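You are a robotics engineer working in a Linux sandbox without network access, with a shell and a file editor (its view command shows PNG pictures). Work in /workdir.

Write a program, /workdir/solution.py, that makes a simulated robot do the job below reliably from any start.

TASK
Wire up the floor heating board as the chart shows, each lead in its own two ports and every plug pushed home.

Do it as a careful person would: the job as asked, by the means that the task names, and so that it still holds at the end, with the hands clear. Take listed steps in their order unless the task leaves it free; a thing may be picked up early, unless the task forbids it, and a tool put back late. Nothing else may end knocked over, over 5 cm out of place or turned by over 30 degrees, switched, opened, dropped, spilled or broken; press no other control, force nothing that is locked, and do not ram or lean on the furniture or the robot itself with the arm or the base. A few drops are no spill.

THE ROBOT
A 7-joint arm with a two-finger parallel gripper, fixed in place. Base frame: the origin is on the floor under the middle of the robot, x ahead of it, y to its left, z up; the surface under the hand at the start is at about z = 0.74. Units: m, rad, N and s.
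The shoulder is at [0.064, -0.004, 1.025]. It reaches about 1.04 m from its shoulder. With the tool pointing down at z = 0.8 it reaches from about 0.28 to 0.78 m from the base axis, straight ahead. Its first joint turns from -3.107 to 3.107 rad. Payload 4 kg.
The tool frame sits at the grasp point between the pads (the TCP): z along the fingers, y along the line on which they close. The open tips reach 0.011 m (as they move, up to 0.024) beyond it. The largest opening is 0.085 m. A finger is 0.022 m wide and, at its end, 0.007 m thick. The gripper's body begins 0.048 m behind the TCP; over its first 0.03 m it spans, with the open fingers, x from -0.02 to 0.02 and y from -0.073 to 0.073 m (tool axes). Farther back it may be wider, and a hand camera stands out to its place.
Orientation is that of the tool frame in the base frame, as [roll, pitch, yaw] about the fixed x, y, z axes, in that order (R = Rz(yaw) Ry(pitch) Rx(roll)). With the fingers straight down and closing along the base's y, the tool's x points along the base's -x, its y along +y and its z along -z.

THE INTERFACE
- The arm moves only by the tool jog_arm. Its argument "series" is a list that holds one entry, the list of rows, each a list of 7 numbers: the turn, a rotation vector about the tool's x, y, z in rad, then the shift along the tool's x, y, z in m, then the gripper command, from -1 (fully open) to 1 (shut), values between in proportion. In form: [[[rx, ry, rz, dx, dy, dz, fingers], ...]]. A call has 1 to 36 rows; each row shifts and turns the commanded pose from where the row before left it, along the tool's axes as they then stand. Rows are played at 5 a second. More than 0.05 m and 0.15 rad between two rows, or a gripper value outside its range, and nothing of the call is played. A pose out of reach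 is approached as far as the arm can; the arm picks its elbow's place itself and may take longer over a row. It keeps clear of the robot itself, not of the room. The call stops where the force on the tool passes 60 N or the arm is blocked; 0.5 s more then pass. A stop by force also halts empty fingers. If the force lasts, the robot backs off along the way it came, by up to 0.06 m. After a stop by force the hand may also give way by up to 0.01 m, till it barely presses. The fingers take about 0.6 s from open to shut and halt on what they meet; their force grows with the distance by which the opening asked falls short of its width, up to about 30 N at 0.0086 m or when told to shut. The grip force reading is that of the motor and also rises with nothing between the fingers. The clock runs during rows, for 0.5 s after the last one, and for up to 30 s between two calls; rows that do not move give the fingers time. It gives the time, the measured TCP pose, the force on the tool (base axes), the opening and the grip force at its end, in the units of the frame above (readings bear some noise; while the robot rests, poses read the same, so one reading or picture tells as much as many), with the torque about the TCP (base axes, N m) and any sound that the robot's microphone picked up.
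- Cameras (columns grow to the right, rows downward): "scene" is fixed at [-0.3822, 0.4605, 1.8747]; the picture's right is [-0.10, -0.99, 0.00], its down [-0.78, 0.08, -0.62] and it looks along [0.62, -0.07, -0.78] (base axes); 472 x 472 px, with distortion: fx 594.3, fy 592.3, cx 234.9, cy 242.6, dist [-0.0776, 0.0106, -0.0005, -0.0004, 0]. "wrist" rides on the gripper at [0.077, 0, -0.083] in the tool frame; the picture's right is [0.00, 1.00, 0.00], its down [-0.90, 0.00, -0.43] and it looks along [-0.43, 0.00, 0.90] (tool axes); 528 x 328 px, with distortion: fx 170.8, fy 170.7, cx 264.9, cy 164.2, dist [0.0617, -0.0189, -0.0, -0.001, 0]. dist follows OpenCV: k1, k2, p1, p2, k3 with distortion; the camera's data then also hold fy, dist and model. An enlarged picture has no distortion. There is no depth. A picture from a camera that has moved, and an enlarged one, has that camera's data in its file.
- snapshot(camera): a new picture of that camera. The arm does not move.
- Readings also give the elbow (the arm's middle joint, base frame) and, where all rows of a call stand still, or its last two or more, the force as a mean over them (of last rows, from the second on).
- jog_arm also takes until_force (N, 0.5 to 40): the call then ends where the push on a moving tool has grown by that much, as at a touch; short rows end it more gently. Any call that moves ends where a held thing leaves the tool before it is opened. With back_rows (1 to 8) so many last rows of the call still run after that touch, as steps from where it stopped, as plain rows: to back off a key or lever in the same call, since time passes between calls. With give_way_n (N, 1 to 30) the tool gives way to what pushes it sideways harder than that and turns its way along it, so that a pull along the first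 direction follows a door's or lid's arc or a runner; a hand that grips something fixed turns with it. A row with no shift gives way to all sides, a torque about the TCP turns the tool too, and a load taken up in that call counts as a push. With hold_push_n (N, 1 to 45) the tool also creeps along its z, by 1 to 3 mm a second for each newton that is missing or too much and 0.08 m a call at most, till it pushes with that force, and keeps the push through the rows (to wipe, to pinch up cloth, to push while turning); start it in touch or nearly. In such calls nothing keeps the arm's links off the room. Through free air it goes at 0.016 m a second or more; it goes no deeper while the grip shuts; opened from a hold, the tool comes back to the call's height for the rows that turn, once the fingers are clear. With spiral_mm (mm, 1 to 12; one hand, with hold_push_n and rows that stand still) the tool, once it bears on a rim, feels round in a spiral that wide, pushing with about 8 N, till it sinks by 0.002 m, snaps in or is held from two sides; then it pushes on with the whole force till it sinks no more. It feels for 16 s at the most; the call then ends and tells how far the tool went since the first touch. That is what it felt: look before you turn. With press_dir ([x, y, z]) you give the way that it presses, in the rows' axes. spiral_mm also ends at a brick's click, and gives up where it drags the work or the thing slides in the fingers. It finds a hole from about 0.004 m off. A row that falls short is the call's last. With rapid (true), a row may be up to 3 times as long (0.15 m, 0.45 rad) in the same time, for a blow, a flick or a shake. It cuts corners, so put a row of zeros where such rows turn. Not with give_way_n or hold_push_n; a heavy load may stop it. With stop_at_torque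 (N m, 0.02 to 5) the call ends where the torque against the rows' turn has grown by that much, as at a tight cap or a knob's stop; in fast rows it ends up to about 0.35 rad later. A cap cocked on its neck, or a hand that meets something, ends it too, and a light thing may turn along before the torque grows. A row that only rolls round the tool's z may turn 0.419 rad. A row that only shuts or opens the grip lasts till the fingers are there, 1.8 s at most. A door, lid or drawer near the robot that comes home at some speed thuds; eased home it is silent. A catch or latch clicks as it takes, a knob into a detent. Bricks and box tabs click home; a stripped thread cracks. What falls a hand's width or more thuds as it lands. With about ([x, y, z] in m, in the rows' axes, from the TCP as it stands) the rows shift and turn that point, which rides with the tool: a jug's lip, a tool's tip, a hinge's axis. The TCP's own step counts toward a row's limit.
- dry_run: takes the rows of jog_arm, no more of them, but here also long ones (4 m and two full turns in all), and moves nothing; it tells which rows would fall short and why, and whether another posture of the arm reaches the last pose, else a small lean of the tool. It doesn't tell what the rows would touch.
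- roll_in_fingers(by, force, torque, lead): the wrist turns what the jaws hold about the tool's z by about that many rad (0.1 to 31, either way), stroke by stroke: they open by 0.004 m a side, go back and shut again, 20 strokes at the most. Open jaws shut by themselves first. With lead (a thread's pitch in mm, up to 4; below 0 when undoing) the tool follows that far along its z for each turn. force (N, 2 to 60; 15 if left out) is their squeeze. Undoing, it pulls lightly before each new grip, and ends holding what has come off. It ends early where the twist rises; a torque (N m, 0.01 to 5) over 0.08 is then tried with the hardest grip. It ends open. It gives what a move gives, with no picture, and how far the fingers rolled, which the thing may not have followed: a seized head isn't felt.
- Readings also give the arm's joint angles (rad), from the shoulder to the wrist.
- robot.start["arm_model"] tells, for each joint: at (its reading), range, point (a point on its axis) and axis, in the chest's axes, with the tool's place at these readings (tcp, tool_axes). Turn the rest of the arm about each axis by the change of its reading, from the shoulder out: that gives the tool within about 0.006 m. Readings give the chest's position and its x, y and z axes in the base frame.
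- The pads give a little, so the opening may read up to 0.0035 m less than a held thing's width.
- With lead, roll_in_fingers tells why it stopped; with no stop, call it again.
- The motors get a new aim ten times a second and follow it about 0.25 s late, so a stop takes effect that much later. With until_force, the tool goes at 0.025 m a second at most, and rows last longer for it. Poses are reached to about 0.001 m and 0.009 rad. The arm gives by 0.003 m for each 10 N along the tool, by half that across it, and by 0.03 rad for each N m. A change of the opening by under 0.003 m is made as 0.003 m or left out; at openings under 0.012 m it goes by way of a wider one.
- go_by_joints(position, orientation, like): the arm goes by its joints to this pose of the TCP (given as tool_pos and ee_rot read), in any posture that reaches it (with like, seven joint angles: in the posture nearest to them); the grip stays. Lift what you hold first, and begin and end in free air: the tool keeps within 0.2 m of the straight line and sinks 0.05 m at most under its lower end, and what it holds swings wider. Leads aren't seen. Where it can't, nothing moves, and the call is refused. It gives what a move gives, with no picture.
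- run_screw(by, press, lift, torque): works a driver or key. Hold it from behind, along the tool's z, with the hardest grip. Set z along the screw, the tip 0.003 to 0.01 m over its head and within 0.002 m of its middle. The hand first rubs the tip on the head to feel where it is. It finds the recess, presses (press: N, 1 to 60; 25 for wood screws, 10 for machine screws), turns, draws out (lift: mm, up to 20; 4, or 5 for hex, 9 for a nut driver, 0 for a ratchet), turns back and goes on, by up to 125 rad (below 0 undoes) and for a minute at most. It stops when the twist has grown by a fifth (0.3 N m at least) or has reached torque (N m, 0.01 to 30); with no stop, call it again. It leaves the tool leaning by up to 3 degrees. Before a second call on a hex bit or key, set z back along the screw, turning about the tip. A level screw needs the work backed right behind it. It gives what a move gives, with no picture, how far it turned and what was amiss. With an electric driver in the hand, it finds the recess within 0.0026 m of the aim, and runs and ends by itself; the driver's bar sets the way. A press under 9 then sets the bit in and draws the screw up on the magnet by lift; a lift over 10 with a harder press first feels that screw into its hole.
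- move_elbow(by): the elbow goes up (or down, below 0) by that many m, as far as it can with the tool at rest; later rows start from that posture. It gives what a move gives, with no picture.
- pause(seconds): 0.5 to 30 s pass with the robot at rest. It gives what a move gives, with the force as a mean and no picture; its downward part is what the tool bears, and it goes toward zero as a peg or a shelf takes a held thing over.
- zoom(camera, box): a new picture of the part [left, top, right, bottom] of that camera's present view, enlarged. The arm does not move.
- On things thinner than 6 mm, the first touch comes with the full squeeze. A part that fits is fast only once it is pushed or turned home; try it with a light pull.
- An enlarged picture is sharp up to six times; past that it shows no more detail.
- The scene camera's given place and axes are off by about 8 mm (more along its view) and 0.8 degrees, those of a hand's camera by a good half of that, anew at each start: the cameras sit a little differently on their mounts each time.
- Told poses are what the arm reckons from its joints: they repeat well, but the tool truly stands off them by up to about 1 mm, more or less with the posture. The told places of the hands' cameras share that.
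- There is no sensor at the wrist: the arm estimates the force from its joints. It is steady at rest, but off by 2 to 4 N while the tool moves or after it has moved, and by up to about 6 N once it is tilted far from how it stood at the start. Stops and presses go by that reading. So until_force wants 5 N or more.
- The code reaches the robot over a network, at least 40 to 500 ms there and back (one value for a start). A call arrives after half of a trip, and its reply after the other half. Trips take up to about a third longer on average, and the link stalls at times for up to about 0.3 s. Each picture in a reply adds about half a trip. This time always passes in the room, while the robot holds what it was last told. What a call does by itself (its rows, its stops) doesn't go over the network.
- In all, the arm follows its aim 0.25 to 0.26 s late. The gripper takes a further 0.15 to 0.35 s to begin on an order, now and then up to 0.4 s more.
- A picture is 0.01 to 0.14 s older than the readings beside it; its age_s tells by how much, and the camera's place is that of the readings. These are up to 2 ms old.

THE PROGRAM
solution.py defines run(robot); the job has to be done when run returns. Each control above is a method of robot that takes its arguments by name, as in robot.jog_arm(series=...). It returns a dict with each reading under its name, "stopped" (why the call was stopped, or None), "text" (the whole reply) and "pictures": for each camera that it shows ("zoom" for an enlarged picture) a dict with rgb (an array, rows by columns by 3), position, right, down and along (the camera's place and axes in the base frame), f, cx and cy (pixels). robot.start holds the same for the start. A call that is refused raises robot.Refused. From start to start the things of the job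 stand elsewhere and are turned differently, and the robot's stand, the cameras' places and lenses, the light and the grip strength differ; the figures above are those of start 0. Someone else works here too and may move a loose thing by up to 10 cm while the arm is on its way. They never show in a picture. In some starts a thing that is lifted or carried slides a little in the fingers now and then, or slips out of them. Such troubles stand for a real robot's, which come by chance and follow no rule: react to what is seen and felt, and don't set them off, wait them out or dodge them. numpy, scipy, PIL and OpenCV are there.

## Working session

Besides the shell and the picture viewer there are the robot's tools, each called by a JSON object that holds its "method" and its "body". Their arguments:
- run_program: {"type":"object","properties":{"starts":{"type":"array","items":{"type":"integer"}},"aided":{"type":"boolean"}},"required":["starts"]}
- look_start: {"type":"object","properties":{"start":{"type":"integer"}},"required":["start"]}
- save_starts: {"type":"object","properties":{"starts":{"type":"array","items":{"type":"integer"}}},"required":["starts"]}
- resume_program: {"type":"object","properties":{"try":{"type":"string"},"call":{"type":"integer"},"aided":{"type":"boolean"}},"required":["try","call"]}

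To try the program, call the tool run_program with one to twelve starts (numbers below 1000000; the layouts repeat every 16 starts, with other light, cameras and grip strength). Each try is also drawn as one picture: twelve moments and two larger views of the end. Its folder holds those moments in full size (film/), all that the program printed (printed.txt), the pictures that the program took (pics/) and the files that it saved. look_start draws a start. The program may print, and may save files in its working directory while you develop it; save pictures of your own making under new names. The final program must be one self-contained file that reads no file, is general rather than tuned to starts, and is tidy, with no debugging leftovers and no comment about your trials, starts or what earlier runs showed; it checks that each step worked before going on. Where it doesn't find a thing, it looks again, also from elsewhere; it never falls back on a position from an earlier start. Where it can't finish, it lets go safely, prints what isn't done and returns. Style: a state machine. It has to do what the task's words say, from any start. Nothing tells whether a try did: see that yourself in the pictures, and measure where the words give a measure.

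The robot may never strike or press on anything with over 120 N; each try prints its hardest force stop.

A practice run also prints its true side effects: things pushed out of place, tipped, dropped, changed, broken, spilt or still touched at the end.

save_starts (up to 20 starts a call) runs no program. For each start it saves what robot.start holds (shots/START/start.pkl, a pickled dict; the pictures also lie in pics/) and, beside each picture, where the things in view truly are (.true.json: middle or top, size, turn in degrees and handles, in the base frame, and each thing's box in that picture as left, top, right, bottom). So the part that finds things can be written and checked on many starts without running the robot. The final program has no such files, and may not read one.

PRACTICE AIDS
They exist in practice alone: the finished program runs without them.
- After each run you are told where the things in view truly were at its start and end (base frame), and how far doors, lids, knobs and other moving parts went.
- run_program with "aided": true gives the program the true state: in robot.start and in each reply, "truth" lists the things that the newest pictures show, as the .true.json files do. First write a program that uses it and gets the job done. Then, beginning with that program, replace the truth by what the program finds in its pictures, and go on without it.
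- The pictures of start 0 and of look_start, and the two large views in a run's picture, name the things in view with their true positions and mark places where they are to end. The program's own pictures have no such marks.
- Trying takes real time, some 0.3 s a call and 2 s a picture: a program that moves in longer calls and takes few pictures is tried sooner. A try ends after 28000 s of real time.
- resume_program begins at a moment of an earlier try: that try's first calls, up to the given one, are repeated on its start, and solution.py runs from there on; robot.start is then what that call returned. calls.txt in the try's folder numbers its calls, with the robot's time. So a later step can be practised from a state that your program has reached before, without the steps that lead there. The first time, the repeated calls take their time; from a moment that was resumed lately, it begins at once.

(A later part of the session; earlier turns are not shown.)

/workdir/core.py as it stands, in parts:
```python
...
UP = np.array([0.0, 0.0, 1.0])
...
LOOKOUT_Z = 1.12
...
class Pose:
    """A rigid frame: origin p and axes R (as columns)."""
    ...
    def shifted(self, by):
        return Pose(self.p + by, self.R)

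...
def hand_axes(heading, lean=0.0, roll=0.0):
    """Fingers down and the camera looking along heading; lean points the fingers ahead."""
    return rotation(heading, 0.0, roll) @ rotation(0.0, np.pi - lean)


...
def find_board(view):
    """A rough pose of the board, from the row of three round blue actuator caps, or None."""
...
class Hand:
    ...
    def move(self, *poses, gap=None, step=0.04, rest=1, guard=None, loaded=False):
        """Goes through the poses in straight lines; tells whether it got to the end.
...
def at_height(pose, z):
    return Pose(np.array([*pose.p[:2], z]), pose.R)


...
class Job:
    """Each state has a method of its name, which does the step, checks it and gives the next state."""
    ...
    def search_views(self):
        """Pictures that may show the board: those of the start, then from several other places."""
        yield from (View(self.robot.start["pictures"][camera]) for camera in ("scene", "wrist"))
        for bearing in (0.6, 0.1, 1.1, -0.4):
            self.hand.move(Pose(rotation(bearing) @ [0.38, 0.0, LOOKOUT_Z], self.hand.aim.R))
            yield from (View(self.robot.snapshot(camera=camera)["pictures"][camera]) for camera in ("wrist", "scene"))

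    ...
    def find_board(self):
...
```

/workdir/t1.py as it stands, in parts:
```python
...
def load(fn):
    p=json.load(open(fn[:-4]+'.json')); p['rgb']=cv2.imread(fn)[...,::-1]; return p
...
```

{"method": "run_program", "body": {"starts": [10,11,12,13,14,15,50003,60005,70007,80008]}}

```text
start 10: the program ran to its end; ended at 630 s after 353 calls; force stops 0; side effects: none; picture: runs/013_start10/film.png
truly, at the start (base frame, m): red lead middle [0.315, 0.251, 0.745]; red plug middle [0.344, 0.371, 0.748], turned -52.0 degrees; red plug middle [0.463, 0.245, 0.748], turned -74.0 degrees; blue lead middle [0.132, 0.476, 0.743]; blue plug middle [0.215, 0.565, 0.748], turned -70.0 degrees; blue plug middle [0.253, 0.46, 0.748], turned -70.0 degrees; yellow lead middle [0.403, 0.223, 0.744]; yellow plug middle [0.422, 0.344, 0.748], turned -38.0 degrees; yellow plug middle [0.512, 0.278, 0.748], turned -36.0 degrees; green lead middle [0.445, 0.016, 0.741]; green plug middle [0.508, 0.121, 0.748], turned -58.0 degrees; green plug middle [0.567, 0.026, 0.748], turned -58.0 degrees; black lead middle [0.386, 0.217, 0.744]; black plug middle [0.468, 0.311, 0.748], turned -66.0 degrees; black plug middle [0.507, 0.203, 0.748], turned -70.0 degrees
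truly, at the end (base frame, m): red lead middle [0.284, 0.406, 0.762]; red plug middle [0.28, 0.548, 0.785], turned -45.0 degrees; red plug middle [0.426, 0.401, 0.785], turned -46.0 degrees; blue lead middle [0.344, 0.355, 0.762]; blue plug middle [0.326, 0.502, 0.785], turned -45.0 degrees; blue plug middle [0.492, 0.336, 0.785], turned -46.0 degrees; yellow lead middle [0.341, 0.338, 0.763]; yellow plug middle [0.371, 0.456, 0.785], turned -45.0 degrees; yellow plug middle [0.459, 0.369, 0.785], turned -45.0 degrees; green lead middle [0.514, 0.181, 0.769]; green plug middle [0.557, 0.271, 0.785], turned -45.0 degrees; green plug middle [0.624, 0.204, 0.785], turned -45.0 degrees; black lead middle [0.544, 0.158, 0.767]; black plug middle [0.524, 0.304, 0.785], turned -45.0 degrees; black plug middle [0.701, 0.126, 0.785], turned -46.0 degrees; wiring chart middle [0.637, 0.571, 0.873], turned -44.0 degrees
All ten plugs are home.

start 11: the program ran to its end; ended at 655 s after 319 calls; force stops 0; side effects: none; picture: runs/013_start11/film.png
truly, at the start (base frame, m): red lead middle [0.312, 0.284, 0.74]; red plug middle [0.349, 0.397, 0.748], turned -46.0 degrees; red plug middle [0.432, 0.318, 0.748], turned -49.0 degrees; blue lead middle [0.186, 0.515, 0.743]; blue plug middle [0.258, 0.614, 0.748], turned -63.0 degrees; blue plug middle [0.308, 0.514, 0.748], turned -63.0 degrees; yellow lead middle [0.405, 0.28, 0.744]; yellow plug middle [0.47, 0.389, 0.748], turned -54.0 degrees; yellow plug middle [0.522, 0.289, 0.748], turned -56.0 degrees; green lead middle [0.652, 0.095, 0.743]; green plug middle [0.747, 0.171, 0.748], turned -79.0 degrees; green plug middle [0.769, 0.061, 0.748], turned -79.0 degrees; black lead middle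 [0.447, 0.195, 0.744]; black plug middle [0.504, 0.315, 0.748], turned -47.0 degrees; black plug middle [0.557, 0.213, 0.748], turned -45.0 degrees
truly, at the end (base frame, m): red lead middle [0.355, 0.476, 0.767]; red plug middle [0.35, 0.619, 0.785], turned -45.0 degrees; red plug middle [0.497, 0.472, 0.785], turned -45.0 degrees; blue lead middle [0.413, 0.424, 0.767]; blue plug middle [0.396, 0.573, 0.785], turned -44.0 degrees; blue plug middle [0.562, 0.407, 0.785], turned -46.0 degrees; yellow lead middle [0.412, 0.409, 0.761]; yellow plug middle [0.442, 0.527, 0.785], turned -45.0 degrees; yellow plug middle [0.53, 0.44, 0.785], turned -45.0 degrees; green lead middle [0.588, 0.232, 0.763]; green plug middle [0.627, 0.342, 0.785], turned -45.0 degrees; green plug middle [0.695, 0.275, 0.785], turned -45.0 degrees; black lead middle [0.617, 0.223, 0.771]; black plug middle [0.595, 0.375, 0.785], turned -45.0 degrees; black plug middle [0.772, 0.197, 0.785], turned -46.0 degrees
All ten plugs are home.

start 12: the program ran to its end; ended at 3 s after 3 calls; force stops 0; side effects: none; picture: runs/013_start12/film.png
truly, at the start (base frame, m): red lead middle [0.256, 0.315, 0.745]; red plug middle [0.305, 0.425, 0.749], turned -54.0 degrees; red plug middle [0.378, 0.338, 0.748], turned -51.0 degrees; blue lead middle [0.183, 0.359, 0.741]; blue plug middle [0.137, 0.475, 0.748], turned -7.0 degrees; blue plug middle [0.252, 0.457, 0.748], turned -5.0 degrees; yellow lead middle [0.264, 0.429, 0.743]; yellow plug middle [0.325, 0.535, 0.748], turned -57.0 degrees; yellow plug middle [0.386, 0.44, 0.748], turned -57.0 degrees; green lead middle [0.541, 0.052, 0.743]; green plug middle [0.555, 0.173, 0.748], turned -34.0 degrees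; green plug middle [0.648, 0.111, 0.748], turned -34.0 degrees; black lead middle [0.461, 0.248, 0.743]; black plug middle [0.498, 0.365, 0.748], turned -45.0 degrees; black plug middle [0.578, 0.286, 0.748], turned -45.0 degrees
truly, at the end (base frame, m): red lead middle [0.256, 0.315, 0.745]; red plug middle [0.305, 0.425, 0.749], turned -54.0 degrees; red plug middle [0.378, 0.338, 0.748], turned -51.0 degrees; blue lead middle [0.183, 0.359, 0.741]; blue plug middle [0.137, 0.475, 0.748], turned -7.0 degrees; blue plug middle [0.252, 0.457, 0.748], turned -5.0 degrees; yellow lead middle [0.264, 0.429, 0.743]; yellow plug middle [0.325, 0.535, 0.748], turned -57.0 degrees; yellow plug middle [0.386, 0.44, 0.748], turned -57.0 degrees; green lead middle [0.541, 0.052, 0.743]; green plug middle [0.555, 0.173, 0.748], turned -34.0 degrees; green plug middle [0.648, 0.111, 0.748], turned -34.0 degrees; black lead middle [0.461, 0.248, 0.743]; black plug middle [0.498, 0.365, 0.748], turned -45.0 degrees; black plug middle [0.578, 0.286, 0.748], turned -45.0 degrees
A call was refused: it found no way there; nothing moved
Not done: the board or its chart could not be made out; no lead was moved.

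start 13: the program ran to its end; ended at 664 s after 353 calls; force stops 0; side effects: none; picture: runs/013_start13/film.png
truly, at the start (base frame, m): red lead middle [0.251, 0.39, 0.743]; red plug middle [0.236, 0.511, 0.748], turned -20.0 degrees; red plug middle [0.341, 0.473, 0.748], turned -20.0 degrees; blue lead middle [0.117, 0.536, 0.743]; blue plug middle [0.11, 0.658, 0.748], turned -24.0 degrees; blue plug middle [0.212, 0.613, 0.748], turned -24.0 degrees; yellow lead middle [0.352, 0.307, 0.743]; yellow plug middle [0.371, 0.427, 0.748], turned -37.0 degrees; yellow plug middle [0.461, 0.361, 0.748], turned -37.0 degrees; green lead middle [0.622, 0.08, 0.743]; green plug middle [0.648, 0.199, 0.748], turned -40.0 degrees; green plug middle [0.735, 0.128, 0.748], turned -40.0 degrees; black lead middle [0.32, 0.202, 0.74]; black plug middle [0.342, 0.323, 0.749], turned -38.0 degrees; black plug middle [0.431, 0.254, 0.748], turned -38.0 degrees
truly, at the end (base frame, m): red lead middle [0.25, 0.512, 0.762]; red plug middle [0.244, 0.654, 0.785], turned -44.0 degrees; red plug middle [0.391, 0.508, 0.785], turned -45.0 degrees; blue lead middle [0.307, 0.459, 0.769]; blue plug middle [0.29, 0.608, 0.785], turned -45.0 degrees; blue plug middle [0.456, 0.443, 0.785], turned -46.0 degrees; yellow lead middle [0.306, 0.444, 0.762]; yellow plug middle [0.336, 0.562, 0.785], turned -45.0 degrees; yellow plug middle [0.424, 0.475, 0.785], turned -45.0 degrees; green lead middle [0.48, 0.269, 0.763]; green plug middle [0.521, 0.377, 0.785], turned -45.0 degrees; green plug middle [0.589, 0.31, 0.785], turned -45.0 degrees; black lead middle [0.515, 0.259, 0.762]; black plug middle [0.489, 0.41, 0.785], turned -45.0 degrees; black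 plug middle [0.666, 0.232, 0.785], turned -45.0 degrees; wiring chart middle [0.604, 0.711, 0.873], turned -58.0 degrees
All ten plugs are home.

start 14: the program ran to its end; ended at 3 s after 3 calls; force stops 0; side effects: none; picture: runs/013_start14/film.png
truly, at the start (base frame, m): red lead middle [0.219, 0.369, 0.743]; red plug middle [0.27, 0.48, 0.748], turned -52.0 degrees; red plug middle [0.339, 0.391, 0.748], turned -52.0 degrees; blue lead middle [0.045, 0.441, 0.743]; blue plug middle [0.112, 0.544, 0.748], turned -60.0 degrees; blue plug middle [0.167, 0.446, 0.748], turned -60.0 degrees; yellow lead middle [0.431, 0.185, 0.743]; yellow plug middle [0.455, 0.304, 0.748], turned -40.0 degrees; yellow plug middle [0.543, 0.235, 0.748], turned -40.0 degrees; green lead middle [0.537, 0.04, 0.743]; green plug middle [0.498, 0.156, 0.748], turned -9.0 degrees; green plug middle [0.609, 0.139, 0.748], turned -9.0 degrees; black lead middle [0.358, 0.236, 0.744]; black plug middle [0.426, 0.339, 0.748], turned -61.0 degrees; black plug middle [0.48, 0.241, 0.748], turned -60.0 degrees
truly, at the end (base frame, m): red lead middle [0.219, 0.369, 0.743]; red plug middle [0.27, 0.48, 0.748], turned -52.0 degrees; red plug middle [0.339, 0.391, 0.748], turned -52.0 degrees; blue lead middle [0.045, 0.441, 0.743]; blue plug middle [0.112, 0.544, 0.748], turned -60.0 degrees; blue plug middle [0.167, 0.446, 0.748], turned -60.0 degrees; yellow lead middle [0.431, 0.185, 0.743]; yellow plug middle [0.455, 0.304, 0.748], turned -40.0 degrees; yellow plug middle [0.543, 0.235, 0.748], turned -40.0 degrees; green lead middle [0.537, 0.04, 0.743]; green plug middle [0.498, 0.156, 0.748], turned -9.0 degrees; green plug middle [0.609, 0.139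, 0.748], turned -9.0 degrees; black lead middle [0.358, 0.236, 0.744]; black plug middle [0.426, 0.339, 0.748], turned -61.0 degrees; black plug middle [0.48, 0.241, 0.748], turned -60.0 degrees
A call was refused: it found no way there; nothing moved
Not done: the board or its chart could not be made out; no lead was moved.

start 15: the program ran to its end; ended at 538 s after 322 calls; force stops 0; side effects: none; picture: runs/013_start15/film.png
truly, at the start (base frame, m): red lead middle [0.232, 0.245, 0.742]; red plug middle [0.279, 0.358, 0.748], turned -50.0 degrees; red plug middle [0.352, 0.272, 0.748], turned -50.0 degrees; blue lead middle [0.112, 0.372, 0.742]; blue plug middle [0.082, 0.49, 0.748], turned -13.0 degrees; blue plug middle [0.191, 0.464, 0.748], turned -13.0 degrees; yellow lead middle [0.313, 0.261, 0.744]; yellow plug middle [0.372, 0.368, 0.748], turned -56.0 degrees; yellow plug middle [0.435, 0.276, 0.748], turned -56.0 degrees; green lead middle [0.532, 0.012, 0.743]; green plug middle [0.597, 0.108, 0.748], turned -62.0 degrees; green plug middle [0.655, 0.029, 0.748], turned -62.0 degrees; black lead middle [0.473, 0.132, 0.743]; black plug middle [0.509, 0.25, 0.748], turned -39.0 degrees; black plug middle [0.582, 0.178, 0.748], turned -41.0 degrees
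truly, at the end (base frame, m): red lead middle [0.249, 0.44, 0.768]; red plug middle [0.244, 0.584, 0.786], turned -45.0 degrees; red plug middle [0.391, 0.437, 0.785], turned -45.0 degrees; blue lead middle [0.307, 0.388, 0.768]; blue plug middle [0.29, 0.538, 0.785], turned -44.0 degrees; blue plug middle [0.456, 0.372, 0.785], turned -46.0 degrees; yellow lead middle [0.306, 0.374, 0.762]; yellow plug middle [0.336, 0.492, 0.785], turned -45.0 degrees; yellow plug middle [0.424, 0.404, 0.785], turned -45.0 degrees; green lead middle [0.48, 0.198, 0.763]; green plug middle [0.521, 0.307, 0.785], turned -45.0 degrees; green plug middle [0.589, 0.239, 0.785], turned -45.0 degrees; black lead middle [0.516, 0.188, 0.763]; black plug middle [0.489, 0.339, 0.785], turned -44.0 degrees; black plug middle [0.667, 0.162, 0.785], turned -45.0 degrees; wiring chart middle [0.581, 0.651, 0.873], turned -34.0 degrees
All ten plugs are home.

start 50003: the program ran to its end; ended at 2 s after 3 calls; force stops 0; side effects: none; picture: runs/013_start50003/film.png
truly, at the start (base frame, m): red lead middle [0.241, 0.301, 0.743]; red plug middle [0.253, 0.419, 0.748], turned -38.0 degrees; red plug middle [0.358, 0.357, 0.748], turned -38.0 degrees; blue lead middle [0.065, 0.573, 0.743]; blue plug middle [0.111, 0.687, 0.748], turned -49.0 degrees; blue plug middle [0.184, 0.602, 0.748], turned -49.0 degrees; yellow lead middle [0.267, 0.307, 0.744]; yellow plug middle [0.33, 0.413, 0.748], turned -58.0 degrees; yellow plug middle [0.394, 0.308, 0.748], turned -63.0 degrees; green lead middle [0.559, 0.057, 0.743]; green plug middle [0.589, 0.175, 0.748], turned -42.0 degrees; green plug middle [0.673, 0.101, 0.748], turned -41.0 degrees; black lead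 middle [0.383, 0.209, 0.743]; black plug middle [0.444, 0.315, 0.748], turned -57.0 degrees; black plug middle [0.505, 0.221, 0.748], turned -57.0 degrees
truly, at the end (base frame, m): red lead middle [0.241, 0.301, 0.743]; red plug middle [0.253, 0.419, 0.748], turned -38.0 degrees; red plug middle [0.358, 0.357, 0.748], turned -38.0 degrees; blue lead middle [0.065, 0.573, 0.743]; blue plug middle [0.111, 0.687, 0.748], turned -49.0 degrees; blue plug middle [0.184, 0.602, 0.748], turned -49.0 degrees; yellow lead middle [0.267, 0.307, 0.744]; yellow plug middle [0.33, 0.413, 0.748], turned -58.0 degrees; yellow plug middle [0.394, 0.308, 0.748], turned -63.0 degrees; green lead middle [0.559, 0.057, 0.743]; green plug middle [0.589, 0.175, 0.748], turned -42.0 degrees; green plug middle [0.673, 0.101, 0.748], turned -41.0 degrees; black lead middle [0.383, 0.209, 0.743]; black plug middle [0.444, 0.315, 0.748], turned -57.0 degrees; black plug middle [0.505, 0.221, 0.748], turned -57.0 degrees
A call was refused: it found no way there; nothing moved
Not done: the board or its chart could not be made out; no lead was moved.

start 60005: the program ran to its end; ended at 639 s after 360 calls; force stops 0; side effects: none; picture: runs/013_start60005/film.png
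truly, at the start (base frame, m): red lead middle [0.395, 0.179, 0.744]; red plug middle [0.454, 0.29, 0.748], turned -51.0 degrees; red plug middle [0.513, 0.194, 0.748], turned -54.0 degrees; blue lead middle [0.29, 0.233, 0.743]; blue plug middle [0.294, 0.355, 0.748], turned -29.0 degrees; blue plug middle [0.392, 0.3, 0.748], turned -31.0 degrees; yellow lead middle [0.456, 0.131, 0.743]; yellow plug middle [0.479, 0.252, 0.748], turned -39.0 degrees; yellow plug middle [0.566, 0.182, 0.748], turned -39.0 degrees; green lead middle [0.658, -0.132, 0.743]; green plug middle [0.653, -0.01, 0.748], turned -25.0 degrees; green plug middle [0.755, -0.057, 0.748], turned -25.0 degrees; black lead middle [0.539, -0.01, 0.743]; black plug middle [0.537, 0.112, 0.748], turned -27.0 degrees; black plug middle [0.637, 0.062, 0.748], turned -27.0 degrees
truly, at the end (base frame, m): red lead middle [0.356, 0.336, 0.763]; red plug middle [0.35, 0.478, 0.785], turned -44.0 degrees; red plug middle [0.497, 0.33, 0.785], turned -45.0 degrees; blue lead middle [0.412, 0.283, 0.769]; blue plug middle [0.396, 0.432, 0.785], turned -44.0 degrees; blue plug middle [0.562, 0.266, 0.785], turned -45.0 degrees; yellow lead middle [0.412, 0.268, 0.762]; yellow plug middle [0.442, 0.386, 0.785], turned -45.0 degrees; yellow plug middle [0.53, 0.298, 0.785], turned -45.0 degrees; green lead middle [0.586, 0.092, 0.763]; green plug middle [0.628, 0.201, 0.785], turned -45.0 degrees; green plug middle [0.695, 0.133, 0.785], turned -45.0 degrees; black lead middle [0.622, 0.082, 0.763]; black plug middle [0.595, 0.233, 0.785], turned -44.0 degrees; black plug middle [0.773, 0.056, 0.785], turned -45.0 degrees
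All ten plugs are home.

start 70007: the program ran to its end; ended at 656 s after 403 calls; force stops 0; side effects: none; picture: runs/013_start70007/film.png
truly, at the start (base frame, m): red lead middle [0.395, 0.212, 0.743]; red plug middle [0.437, 0.329, 0.748], turned -48.0 degrees; red plug middle [0.511, 0.243, 0.748], turned -44.0 degrees; blue lead middle [0.258, 0.302, 0.743]; blue plug middle [0.286, 0.421, 0.748], turned -41.0 degrees; blue plug middle [0.371, 0.348, 0.748], turned -41.0 degrees; yellow lead middle [0.447, 0.137, 0.746]; yellow plug middle [0.466, 0.258, 0.748], turned -35.0 degrees; yellow plug middle [0.552, 0.193, 0.748], turned -32.0 degrees; green lead middle [0.74, -0.123, 0.743]; green plug middle [0.709, -0.005, 0.748], turned -13.0 degrees; green plug middle [0.818, -0.029, 0.748], turned -13.0 degrees; black lead middle [0.516, 0.062, 0.743]; black plug middle [0.589, 0.155, 0.748], turned -67.0 degrees; black plug middle [0.64, 0.06, 0.748], turned -65.0 degrees; wiring chart middle [0.725, 0.532, 0.873], turned -49.0 degrees
truly, at the end (base frame, m): red lead middle [0.37, 0.328, 0.767]; red plug middle [0.351, 0.478, 0.785], turned -44.0 degrees; red plug middle [0.497, 0.331, 0.785], turned -45.0 degrees; blue lead middle [0.409, 0.287, 0.769]; blue plug middle [0.396, 0.431, 0.786], turned -45.0 degrees; blue plug middle [0.562, 0.265, 0.785], turned -45.0 degrees; yellow lead middle [0.411, 0.268, 0.762]; yellow plug middle [0.442, 0.385, 0.785], turned -45.0 degrees; yellow plug middle [0.529, 0.298, 0.785], turned -45.0 degrees; green lead middle [0.586, 0.092, 0.763]; green plug middle [0.628, 0.201, 0.785], turned -45.0 degrees; green plug middle [0.695, 0.133, 0.785], turned -45.0 degrees; black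 lead middle [0.622, 0.082, 0.763]; black plug middle [0.595, 0.233, 0.785], turned -45.0 degrees; black plug middle [0.773, 0.056, 0.785], turned -45.0 degrees; wiring chart middle [0.725, 0.532, 0.873], turned -49.0 degrees
All ten plugs are home.

start 80008: the program ran to its end; ended at 3 s after 3 calls; force stops 0; side effects: none; picture: runs/013_start80008/film.png
truly, at the start (base frame, m): red lead middle [0.344, 0.161, 0.738]; red plug middle [0.368, 0.28, 0.748], turned -39.0 degrees; red plug middle [0.456, 0.21, 0.748], turned -39.0 degrees; blue lead middle [0.215, 0.335, 0.742]; blue plug middle [0.275, 0.441, 0.748], turned -57.0 degrees; blue plug middle [0.337, 0.348, 0.748], turned -57.0 degrees; yellow lead middle [0.393, 0.268, 0.743]; yellow plug middle [0.434, 0.384, 0.748], turned -47.0 degrees; yellow plug middle [0.511, 0.301, 0.748], turned -47.0 degrees; green lead middle [0.624, 0.011, 0.743]; green plug middle [0.722, 0.083, 0.748], turned -81.0 degrees; green plug middle [0.74, -0.028, 0.748], turned -81.0 degrees; black lead middle [0.524, 0.142, 0.743]; black plug middle [0.609, 0.23, 0.748], turned -71.0 degrees; black plug middle [0.645, 0.124, 0.748], turned -71.0 degrees
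truly, at the end (base frame, m): red lead middle [0.344, 0.161, 0.738]; red plug middle [0.368, 0.28, 0.748], turned -39.0 degrees; red plug middle [0.456, 0.21, 0.748], turned -39.0 degrees; blue lead middle [0.215, 0.335, 0.742]; blue plug middle [0.275, 0.441, 0.748], turned -57.0 degrees; blue plug middle [0.337, 0.348, 0.748], turned -57.0 degrees; yellow lead middle [0.393, 0.268, 0.743]; yellow plug middle [0.434, 0.384, 0.748], turned -47.0 degrees; yellow plug middle [0.511, 0.301, 0.748], turned -47.0 degrees; green lead middle [0.624, 0.011, 0.743]; green plug middle [0.722, 0.083, 0.748], turned -81.0 degrees; green plug middle [0.74, -0.028, 0.748], turned -81.0 degrees; black lead middle [0.524, 0.142, 0.743]; black plug middle [0.609, 0.23, 0.748], turned -71.0 degrees; black plug middle [0.645, 0.124, 0.748], turned -71.0 degrees
A call was refused: it found no way there; nothing moved
Not done: the board or its chart could not be made out; no lead was moved.
```

```bash
cd /workdir; for r in 12 14 50003 80008 10 11 13 15 60005 70007; do echo == $r; head -5 runs/013_start$r/calls.txt | cut -c1-330; done
```

```text
== 12
1 1.0 s jog_arm
2 2.5 s jog_arm
== 14
1 1.0 s jog_arm
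2 2.7 s jog_arm
== 50003
1 1.0 s jog_arm
2 2.4 s jog_arm
== 80008
1 1.4 s jog_arm
2 3.1 s jog_arm
== 10
1 1.0 s jog_arm
2 16.0 s go_by_joints
3 18.0 s jog_arm
4 18.1 s zoom
5 21.2 s jog_arm
== 11
1 1.3 s jog_arm
2 13.8 s go_by_joints
3 16.0 s jog_arm
4 16.4 s zoom
5 19.5 s jog_arm
== 13
1 1.1 s jog_arm
2 12.9 s go_by_joints
3 15.0 s jog_arm
4 15.3 s zoom
5 18.1 s jog_arm
== 15
1 1.4 s jog_arm
2 14.8 s go_by_joints
3 16.6 s jog_arm
4 16.7 s zoom
5 19.2 s jog_arm
== 60005
1 1.2 s jog_arm
2 18.2 s go_by_joints
3 20.1 s jog_arm
4 20.3 s zoom
5 23.0 s jog_arm
== 70007
1 1.2 s jog_arm
2 11.7 s go_by_joints
3 13.5 s jog_arm
4 13.6 s zoom
5 16.3 s jog_arm
```

```bash
cd /workdir && cat > t9.py <<'E'
import pickle,glob,numpy as np
np.set_printoptions(precision=3,suppress=True,linewidth=200)
for d in sorted(glob.glob('runs/01[123]_*')):
    try: L=pickle.load(open(d+'/log.pkl','rb'))
    except Exception as e: print(d,e); continue
    s=L[0][2]
    out=[d[5:], np.array(s['tool_pos']), np.array(s['joint angles'])]
    g=[l for l in L if l[0]=='go_by_joints']
    if g: out+= ['->',np.array(g[0][1]['position']), np.array(g[0][2]['joint angles']), round(g[0][2]['time'],1)]
    print(*out)
print(s['arm_model'])
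E
python t9.py
```

```text
011_start4 [0.424 0.179 1.115] [ 0.038  0.264 -0.565  1.374  0.14   1.543  2.55 ] -> [0.428 0.199 1.12 ] [ 0.01   0.319 -0.705  1.314 -2.937 -1.578  0.094] 15.8
011_start5 [0.228 0.399 1.078] [1.171 0.293 0.002 1.407 0.    1.442 1.972] -> [0.426 0.119 1.12 ] [-0.147  0.208 -0.586  1.422 -3.026 -1.541  0.349] 17.9
011_start6 [0.272 0.26  1.126] [ 0.873  0.051 -0.01   1.55   0.     1.541  2.257] -> [0.311 0.358 1.12 ] [ 0.754  0.318 -0.309  1.257 -3.042 -1.585 -0.281] 13.1
011_start7 [0.229 0.399 1.041] [ 1.147  0.309 -0.026  1.503  0.007  1.33   1.969] -> [0.446 0.122 1.12 ] [-0.068  0.251 -0.503  1.365 -3.019 -1.555  0.372] 12.0
011_start8 [0.477 0.26  1.026] [ 0.384  0.473 -0.281  1.325  0.129  1.361  2.48 ] -> [0.419 0.2   1.12 ] [ 0.229  0.257 -0.377  1.344 -3.049 -1.562  0.187] 12.3
011_start9 [0.318 0.342 1.068] [ 0.88   0.286 -0.056  1.447  0.016  1.408  2.208] -> [0.368 0.174 1.12 ] [-0.206  0.161 -0.853  1.504 -3.019 -1.529  0.148] 11.8
012_start16 [0.354 0.294 1.076] [ 0.744  0.253 -0.049  1.468  0.012  1.421  2.347] -> [0.392 0.23  1.12 ] [ 0.293  0.241 -0.415  1.367 -3.046 -1.553  0.096] 13.3
012_start17 [0.175 0.333 1.12 ] [1.236 0.091 0.003 1.527 0.    1.524 1.909] -> [0.5  0.21 1.12] [ 0.099  0.499 -0.658  1.059 -2.841 -1.672  0.126] 14.5
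012_start18 [0.271 0.261 1.12 ] [ 0.88   0.052 -0.01   1.566  0.002  1.524  2.248] -> [0.476 0.232 1.12 ] [ 0.386  0.41  -0.213  1.114 -3.053 -1.627  0.215] 12.8
012_start20 [0.414 0.199 1.107] [ 0.155  0.257 -0.478  1.393  0.117  1.52   2.517] -> [0.454 0.21  1.12 ] [ 0.105  0.38  -0.614  1.218 -2.925 -1.607  0.113] 13.5
012_start22 [0.263 0.376 1.05 ] [ 1.038  0.293 -0.045  1.496  0.014  1.354  2.056] -> [0.334 0.311 1.12 ] [ 0.613  0.257 -0.323  1.337 -3.06  -1.559 -0.129] 18.1
012_start25 [0.113 0.359 1.088] [ 1.414  0.124 -0.009  1.59   0.002  1.428  1.719] -> [0.35  0.214 1.12 ] [ 0.11   0.152 -0.618  1.485 -3.058 -1.532  0.061] 12.6
013_start10 [0.409 0.211 1.112] [ 0.246  0.25  -0.396  1.379  0.096  1.531  2.508] -> [0.374 0.175 1.12 ] [-0.005  0.145 -0.609  1.492 -3.054 -1.529  0.182] 16.0
013_start11 [0.185 0.42  1.042] [ 1.274  0.321 -0.003  1.48   0.002  1.34   1.864] -> [0.424 0.28  1.12 ] [ 0.452  0.374 -0.33   1.18  -3.018 -1.606  0.024] 13.8
013_start12 [0.457 0.043 1.104] [-0.737  0.56  -1.475  1.414  0.56   1.651  2.471]
013_start13 [0.293 0.236 1.126] [ 0.768  0.042 -0.021  1.559  0.     1.541  2.354] -> [0.325 0.278 1.12 ] [ 0.469  0.194 -0.429  1.424 -3.058 -1.541 -0.094] 12.9
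013_start14 [0.411 0.109 1.106] [-0.503  0.251 -1.033  1.504  0.215  1.506  2.611]
013_start15 [0.441 0.132 1.036] [-0.405  0.428 -1.077  1.587  0.384  1.358  2.426] -> [0.321 0.241 1.12 ] [-0.171  0.248 -1.173  1.492 -2.913 -1.552 -0.218] 14.8
013_start50003 [0.282 0.249 1.127] [ 0.826  0.047 -0.014  1.553  0.     1.541  2.3  ]
013_start60005 [0.457 0.047 1.041] [-0.644  0.431 -1.115  1.585  0.394  1.374  2.628] -> [0.418 0.135 1.12 ] [-0.475  0.363 -1.215  1.415 -2.803 -1.593  0.049] 18.2
013_start70007 [0.486 0.243 1.079] [ 0.243  0.476 -0.476  1.182  0.211  1.531  2.461] -> [0.456 0.12  1.12 ] [-0.091  0.281 -0.539  1.332 -2.998 -1.567  0.38 ] 11.7
013_start80008 [0.452 0.089 1.03 ] [-0.534  0.445 -1.114  1.607  0.408  1.344  2.51 ]
{'at': [-0.53494, 0.44558, -1.11317, 1.60745, 0.40893, 1.34408, 2.50996], 'range': [[-3.05433, 3.05433], [-2.19911, 2.19911], [-3.05433, 3.05433], [0.03491, 2.53073], [-3.05433, 3.05433], [-2.04204, 2.04204], [-3.05433, 3.05433]], 'point': [[0.06, 0.0, -0.1284], [0.0573, -0.0046, 0.0], [0.132, -0.0563, 0.1898], [0.207, -0.0975, 0.3821], [0.3679, 0.0276, 0.338], [0.4511, 0.0888, 0.3144], [0.4513, 0.089, 0.1469]], 'axis': [[0.0, 0.0, 1.0], [0.5098, 0.8603, 0.0], [-0.3708, 0.2197, -0.9023], [-0.4711, 0.7928, 0.3867], [-0.7862, -0.5762, 0.2234], [-0.5913, 0.8065, -0.001], [-0.0018, -0.0001, 1.0]], 'slides': [False, False, False, False, False, False, False], 'tcp': [0.4515, 0.089, 0.0049], 'tool_axes': [[-1.0, -0.001, -0.0018], [-0.001, 1.0, 0.0001], [0.0018, 0.0001, -1.0]]}
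```

```bash
cd /workdir && cat > exp1.py <<'E'

def run(robot):
    np.set_printoptions(precision=2,suppress=True,linewidth=200)
    job=Job(robot); hand=job.hand
    hand.move(at_height(hand.pose, LOOKOUT_Z))
    for view in job.search_views():
        board=find_board(view)
        if board is not None: break
    p0=hand.pose; j0=list(hand.reply['joint angles'])
    def go(goal,like):
        t0=hand.reply['time']
        try:
            hand.reply=robot.go_by_joints(position=goal.p.tolist(), orientation=Rotation.from_matrix(goal.R).as_euler("xyz").tolist(), like=like)
            hand.aim=hand.pose
            return hand.reply['time']-t0
        except robot.Refused as e:
            return None
    g=at_height(Pose(board([-0.2,0,0]),hand_axes(board.heading)),LOOKOUT_Z)
    like=j0[:4]+[-2.8,-abs(j0[5]),0.0]
    likep=j0[:4]+[2.8,-abs(j0[5]),0.0]
    var=[('same',g,like),('same',g,like),('plus',g,likep),('dz+5',g.shifted(0.05*UP),like),('dz-5',g.shifted(-0.05*UP),like),('dz+12',g.shifted(0.12*UP),like),
         ('lean.5',Pose(g.p,hand_axes(board.heading,0.5)),like),('lean1',Pose(g.p+0.1*UP+0.1*board.R[:,0],hand_axes(board.heading,1.0)),like),('inplace',Pose(p0.p,g.R),like),
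         ('roll+',Pose(g.p,hand_axes(board.heading,0,0.4)),like),('roll-',Pose(g.p,hand_axes(board.heading,0,-0.4)),like)]
    for name,goal,lk in var:
        t=go(goal,lk)
        print(name, 'REFUSED' if t is None else '%.0fs %s'%(t,np.array(hand.reply['joint angles'])))
        if t is not None:
            for k in range(6):
                if go(p0.shifted(0.01*k*UP),j0) is not None: break
            else:
                print('no way back'); return
            hand.move(p0)
            if k: print('  back after',k)
E
cat core.py exp1.py > solution.py; echo "dbg=lambda *a:None" >> solution.py; python -c "import solution"
```

```text
(no output)
```

{"method": "run_program", "body": {"starts": [12,14,50003,80008]}}

```text
start 12: the program ran to its end; ended at 252 s after 36 calls; force stops 0; side effects: none; picture: runs/014_start12/film.png
truly, at the start (base frame, m): red lead middle [0.256, 0.315, 0.745]; red plug middle [0.305, 0.425, 0.749], turned -54.0 degrees; red plug middle [0.378, 0.338, 0.748], turned -51.0 degrees; blue lead middle [0.183, 0.359, 0.741]; blue plug middle [0.137, 0.475, 0.748], turned -7.0 degrees; blue plug middle [0.252, 0.457, 0.748], turned -5.0 degrees; yellow lead middle [0.264, 0.429, 0.743]; yellow plug middle [0.325, 0.535, 0.748], turned -57.0 degrees; yellow plug middle [0.386, 0.44, 0.748], turned -57.0 degrees; green lead middle [0.541, 0.052, 0.743]; green plug middle [0.555, 0.173, 0.748], turned -34.0 degrees; green plug middle [0.648, 0.111, 0.748], turned -34.0 degrees; black lead middle [0.461, 0.248, 0.743]; black plug middle [0.498, 0.365, 0.748], turned -45.0 degrees; black plug middle [0.578, 0.286, 0.748], turned -45.0 degrees
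truly, at the end (base frame, m): red lead middle [0.256, 0.315, 0.745]; red plug middle [0.305, 0.425, 0.749], turned -54.0 degrees; red plug middle [0.378, 0.338, 0.748], turned -51.0 degrees; blue lead middle [0.183, 0.359, 0.741]; blue plug middle [0.137, 0.475, 0.748], turned -7.0 degrees; blue plug middle [0.252, 0.457, 0.748], turned -5.0 degrees; yellow lead middle [0.264, 0.429, 0.743]; yellow plug middle [0.325, 0.535, 0.748], turned -57.0 degrees; yellow plug middle [0.386, 0.44, 0.748], turned -57.0 degrees; green lead middle [0.541, 0.052, 0.743]; green plug middle [0.555, 0.173, 0.748], turned -34.0 degrees; green plug middle [0.648, 0.111, 0.748], turned -34.0 degrees; black lead middle [0.461, 0.248, 0.743]; black plug middle [0.498, 0.365, 0.748], turned -45.0 degrees; black plug middle [0.578, 0.286, 0.748], turned -45.0 degrees
same REFUSED
same 26s [ 0.07  0.45 -1.19  1.32 -2.72 -1.64 -0.41]
plus 14s [-1.61 -0.45 -1.85  1.32  2.7  -1.67  0.47]
  back after 2
dz+5 18s [ 0.12  0.44 -1.19  1.16 -2.73 -1.79 -0.38]
  back after 1
dz-5 14s [ 0.04  0.47 -1.17  1.47 -2.71 -1.49 -0.43]
  back after 3
dz+12 REFUSED
lean.5 13s [-1.04  0.22 -2.05  1.82 -2.8  -0.94 -0.31]
lean1 10s [-1.34  0.19 -2.27  1.86 -2.65 -0.43 -0.41]
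inplace 15s [-0.73  0.53 -1.44  1.37 -2.62 -1.68  0.16]
  back after 2
roll+ 14s [-0.23  0.6  -1.39  1.35 -2.93 -1.54 -0.28]
roll- REFUSED

start 14: the program ran to its end; ended at 86 s after 23 calls; force stops 0; side effects: none; picture: runs/014_start14/film.png
truly, at the start (base frame, m): red lead middle [0.219, 0.369, 0.743]; red plug middle [0.27, 0.48, 0.748], turned -52.0 degrees; red plug middle [0.339, 0.391, 0.748], turned -52.0 degrees; blue lead middle [0.045, 0.441, 0.743]; blue plug middle [0.112, 0.544, 0.748], turned -60.0 degrees; blue plug middle [0.167, 0.446, 0.748], turned -60.0 degrees; yellow lead middle [0.431, 0.185, 0.743]; yellow plug middle [0.455, 0.304, 0.748], turned -40.0 degrees; yellow plug middle [0.543, 0.235, 0.748], turned -40.0 degrees; green lead middle [0.537, 0.04, 0.743]; green plug middle [0.498, 0.156, 0.748], turned -9.0 degrees; green plug middle [0.609, 0.139, 0.748], turned -9.0 degrees; black lead middle [0.358, 0.236, 0.744]; black plug middle [0.426, 0.339, 0.748], turned -61.0 degrees; black plug middle [0.48, 0.241, 0.748], turned -60.0 degrees
truly, at the end (base frame, m): red lead middle [0.219, 0.369, 0.743]; red plug middle [0.27, 0.48, 0.748], turned -52.0 degrees; red plug middle [0.339, 0.391, 0.748], turned -52.0 degrees; blue lead middle [0.045, 0.441, 0.743]; blue plug middle [0.112, 0.544, 0.748], turned -60.0 degrees; blue plug middle [0.167, 0.446, 0.748], turned -60.0 degrees; yellow lead middle [0.431, 0.185, 0.743]; yellow plug middle [0.455, 0.304, 0.748], turned -40.0 degrees; yellow plug middle [0.543, 0.235, 0.748], turned -40.0 degrees; green lead middle [0.537, 0.04, 0.743]; green plug middle [0.498, 0.156, 0.748], turned -9.0 degrees; green plug middle [0.609, 0.139, 0.748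], turned -9.0 degrees; black lead middle [0.358, 0.236, 0.744]; black plug middle [0.426, 0.339, 0.748], turned -61.0 degrees; black plug middle [0.48, 0.241, 0.748], turned -60.0 degrees
same REFUSED
same REFUSED
plus REFUSED
dz+5 REFUSED
dz-5 14s [-0.1   0.33 -1.14  1.59 -2.84 -1.42 -0.27]
dz+12 REFUSED
lean.5 REFUSED
lean1 11s [-1.12  0.43 -2.26  1.94 -2.2  -0.62 -0.76]
inplace REFUSED
roll+ REFUSED
roll- 13s [ 0.18  0.48 -1.39  1.48 -2.37 -1.84 -0.71]
  back after 5

start 50003: the program ran to its end; ended at 150 s after 34 calls; force stops 0; side effects: none; picture: runs/014_start50003/film.png
truly, at the start (base frame, m): red lead middle [0.241, 0.301, 0.743]; red plug middle [0.253, 0.419, 0.748], turned -38.0 degrees; red plug middle [0.358, 0.357, 0.748], turned -38.0 degrees; blue lead middle [0.065, 0.573, 0.743]; blue plug middle [0.111, 0.687, 0.748], turned -49.0 degrees; blue plug middle [0.184, 0.602, 0.748], turned -49.0 degrees; yellow lead middle [0.267, 0.307, 0.744]; yellow plug middle [0.33, 0.413, 0.748], turned -58.0 degrees; yellow plug middle [0.394, 0.308, 0.748], turned -63.0 degrees; green lead middle [0.559, 0.057, 0.743]; green plug middle [0.589, 0.175, 0.748], turned -42.0 degrees; green plug middle [0.673, 0.101, 0.748], turned -41.0 degrees; black lead middle [0.383, 0.209, 0.743]; black plug middle [0.444, 0.315, 0.748], turned -57.0 degrees; black plug middle [0.505, 0.221, 0.748], turned -57.0 degrees
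truly, at the end (base frame, m): red lead middle [0.241, 0.301, 0.743]; red plug middle [0.253, 0.419, 0.748], turned -38.0 degrees; red plug middle [0.358, 0.357, 0.748], turned -38.0 degrees; blue lead middle [0.065, 0.573, 0.743]; blue plug middle [0.111, 0.687, 0.748], turned -49.0 degrees; blue plug middle [0.184, 0.602, 0.748], turned -49.0 degrees; yellow lead middle [0.267, 0.307, 0.744]; yellow plug middle [0.33, 0.413, 0.748], turned -58.0 degrees; yellow plug middle [0.394, 0.308, 0.748], turned -63.0 degrees; green lead middle [0.559, 0.057, 0.743]; green plug middle [0.589, 0.175, 0.748], turned -42.0 degrees; green plug middle [0.673, 0.101, 0.748], turned -41.0 degrees; black lead middle [0.383, 0.209, 0.743]; black plug middle [0.444, 0.315, 0.748], turned -57.0 degrees; black plug middle [0.505, 0.221, 0.748], turned -57.0 degrees
same REFUSED
same 13s [ 0.15  0.13 -0.86  1.53 -3.05 -1.53 -0.23]
  back after 5
plus REFUSED
dz+5 REFUSED
dz-5 18s [ 0.33  0.12 -0.65  1.68 -3.07 -1.36 -0.21]
  back after 4
dz+12 17s [ 0.31  0.16 -0.77  1.1  -3.02 -1.92 -0.25]
  back after 3
lean.5 11s [ 1.16 -0.29  0.11  1.98 -2.95 -0.97 -0.34]
lean1 10s [ 1.68 -0.37  0.4   2.01 -2.25 -0.69 -0.93]
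inplace REFUSED
roll+ REFUSED
roll- REFUSED

start 80008: the program ran to its end; ended at 151 s after 26 calls; force stops 0; side effects: none; picture: runs/014_start80008/film.png
truly, at the start (base frame, m): red lead middle [0.344, 0.161, 0.738]; red plug middle [0.368, 0.28, 0.748], turned -39.0 degrees; red plug middle [0.456, 0.21, 0.748], turned -39.0 degrees; blue lead middle [0.215, 0.335, 0.742]; blue plug middle [0.275, 0.441, 0.748], turned -57.0 degrees; blue plug middle [0.337, 0.348, 0.748], turned -57.0 degrees; yellow lead middle [0.393, 0.268, 0.743]; yellow plug middle [0.434, 0.384, 0.748], turned -47.0 degrees; yellow plug middle [0.511, 0.301, 0.748], turned -47.0 degrees; green lead middle [0.624, 0.011, 0.743]; green plug middle [0.722, 0.083, 0.748], turned -81.0 degrees; green plug middle [0.74, -0.028, 0.748], turned -81.0 degrees; black lead middle [0.524, 0.142, 0.743]; black plug middle [0.609, 0.23, 0.748], turned -71.0 degrees; black plug middle [0.645, 0.124, 0.748], turned -71.0 degrees
truly, at the end (base frame, m): red lead middle [0.344, 0.161, 0.738]; red plug middle [0.368, 0.28, 0.748], turned -39.0 degrees; red plug middle [0.456, 0.21, 0.748], turned -39.0 degrees; blue lead middle [0.215, 0.335, 0.742]; blue plug middle [0.275, 0.441, 0.748], turned -57.0 degrees; blue plug middle [0.337, 0.348, 0.748], turned -57.0 degrees; yellow lead middle [0.393, 0.268, 0.743]; yellow plug middle [0.434, 0.384, 0.748], turned -47.0 degrees; yellow plug middle [0.511, 0.301, 0.748], turned -47.0 degrees; green lead middle [0.624, 0.011, 0.743]; green plug middle [0.722, 0.083, 0.748], turned -81.0 degrees; green plug middle [0.74, -0.028, 0.748], turned -81.0 degrees; black lead middle [0.524, 0.142, 0.743]; black plug middle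 [0.609, 0.23, 0.748], turned -71.0 degrees; black plug middle [0.645, 0.124, 0.748], turned -71.0 degrees
same REFUSED
same REFUSED
plus 16s [-1.94 -0.87 -1.19  1.3   2.23 -2.04  1.2 ]
dz+5 14s [-0.15  0.45 -1.15  1.13 -2.73 -1.8  -0.07]
  back after 4
dz-5 REFUSED
dz+12 REFUSED
lean.5 12s [-1.25  0.24 -1.84  1.78 -3.   -0.93  0.2 ]
lean1 10s [-1.24  0.33 -1.93  1.82 -2.9  -0.45  0.09]
inplace REFUSED
roll+ 12s [-0.36  0.61 -1.19  1.2  -2.97 -1.69  0.04]
roll- REFUSED
```

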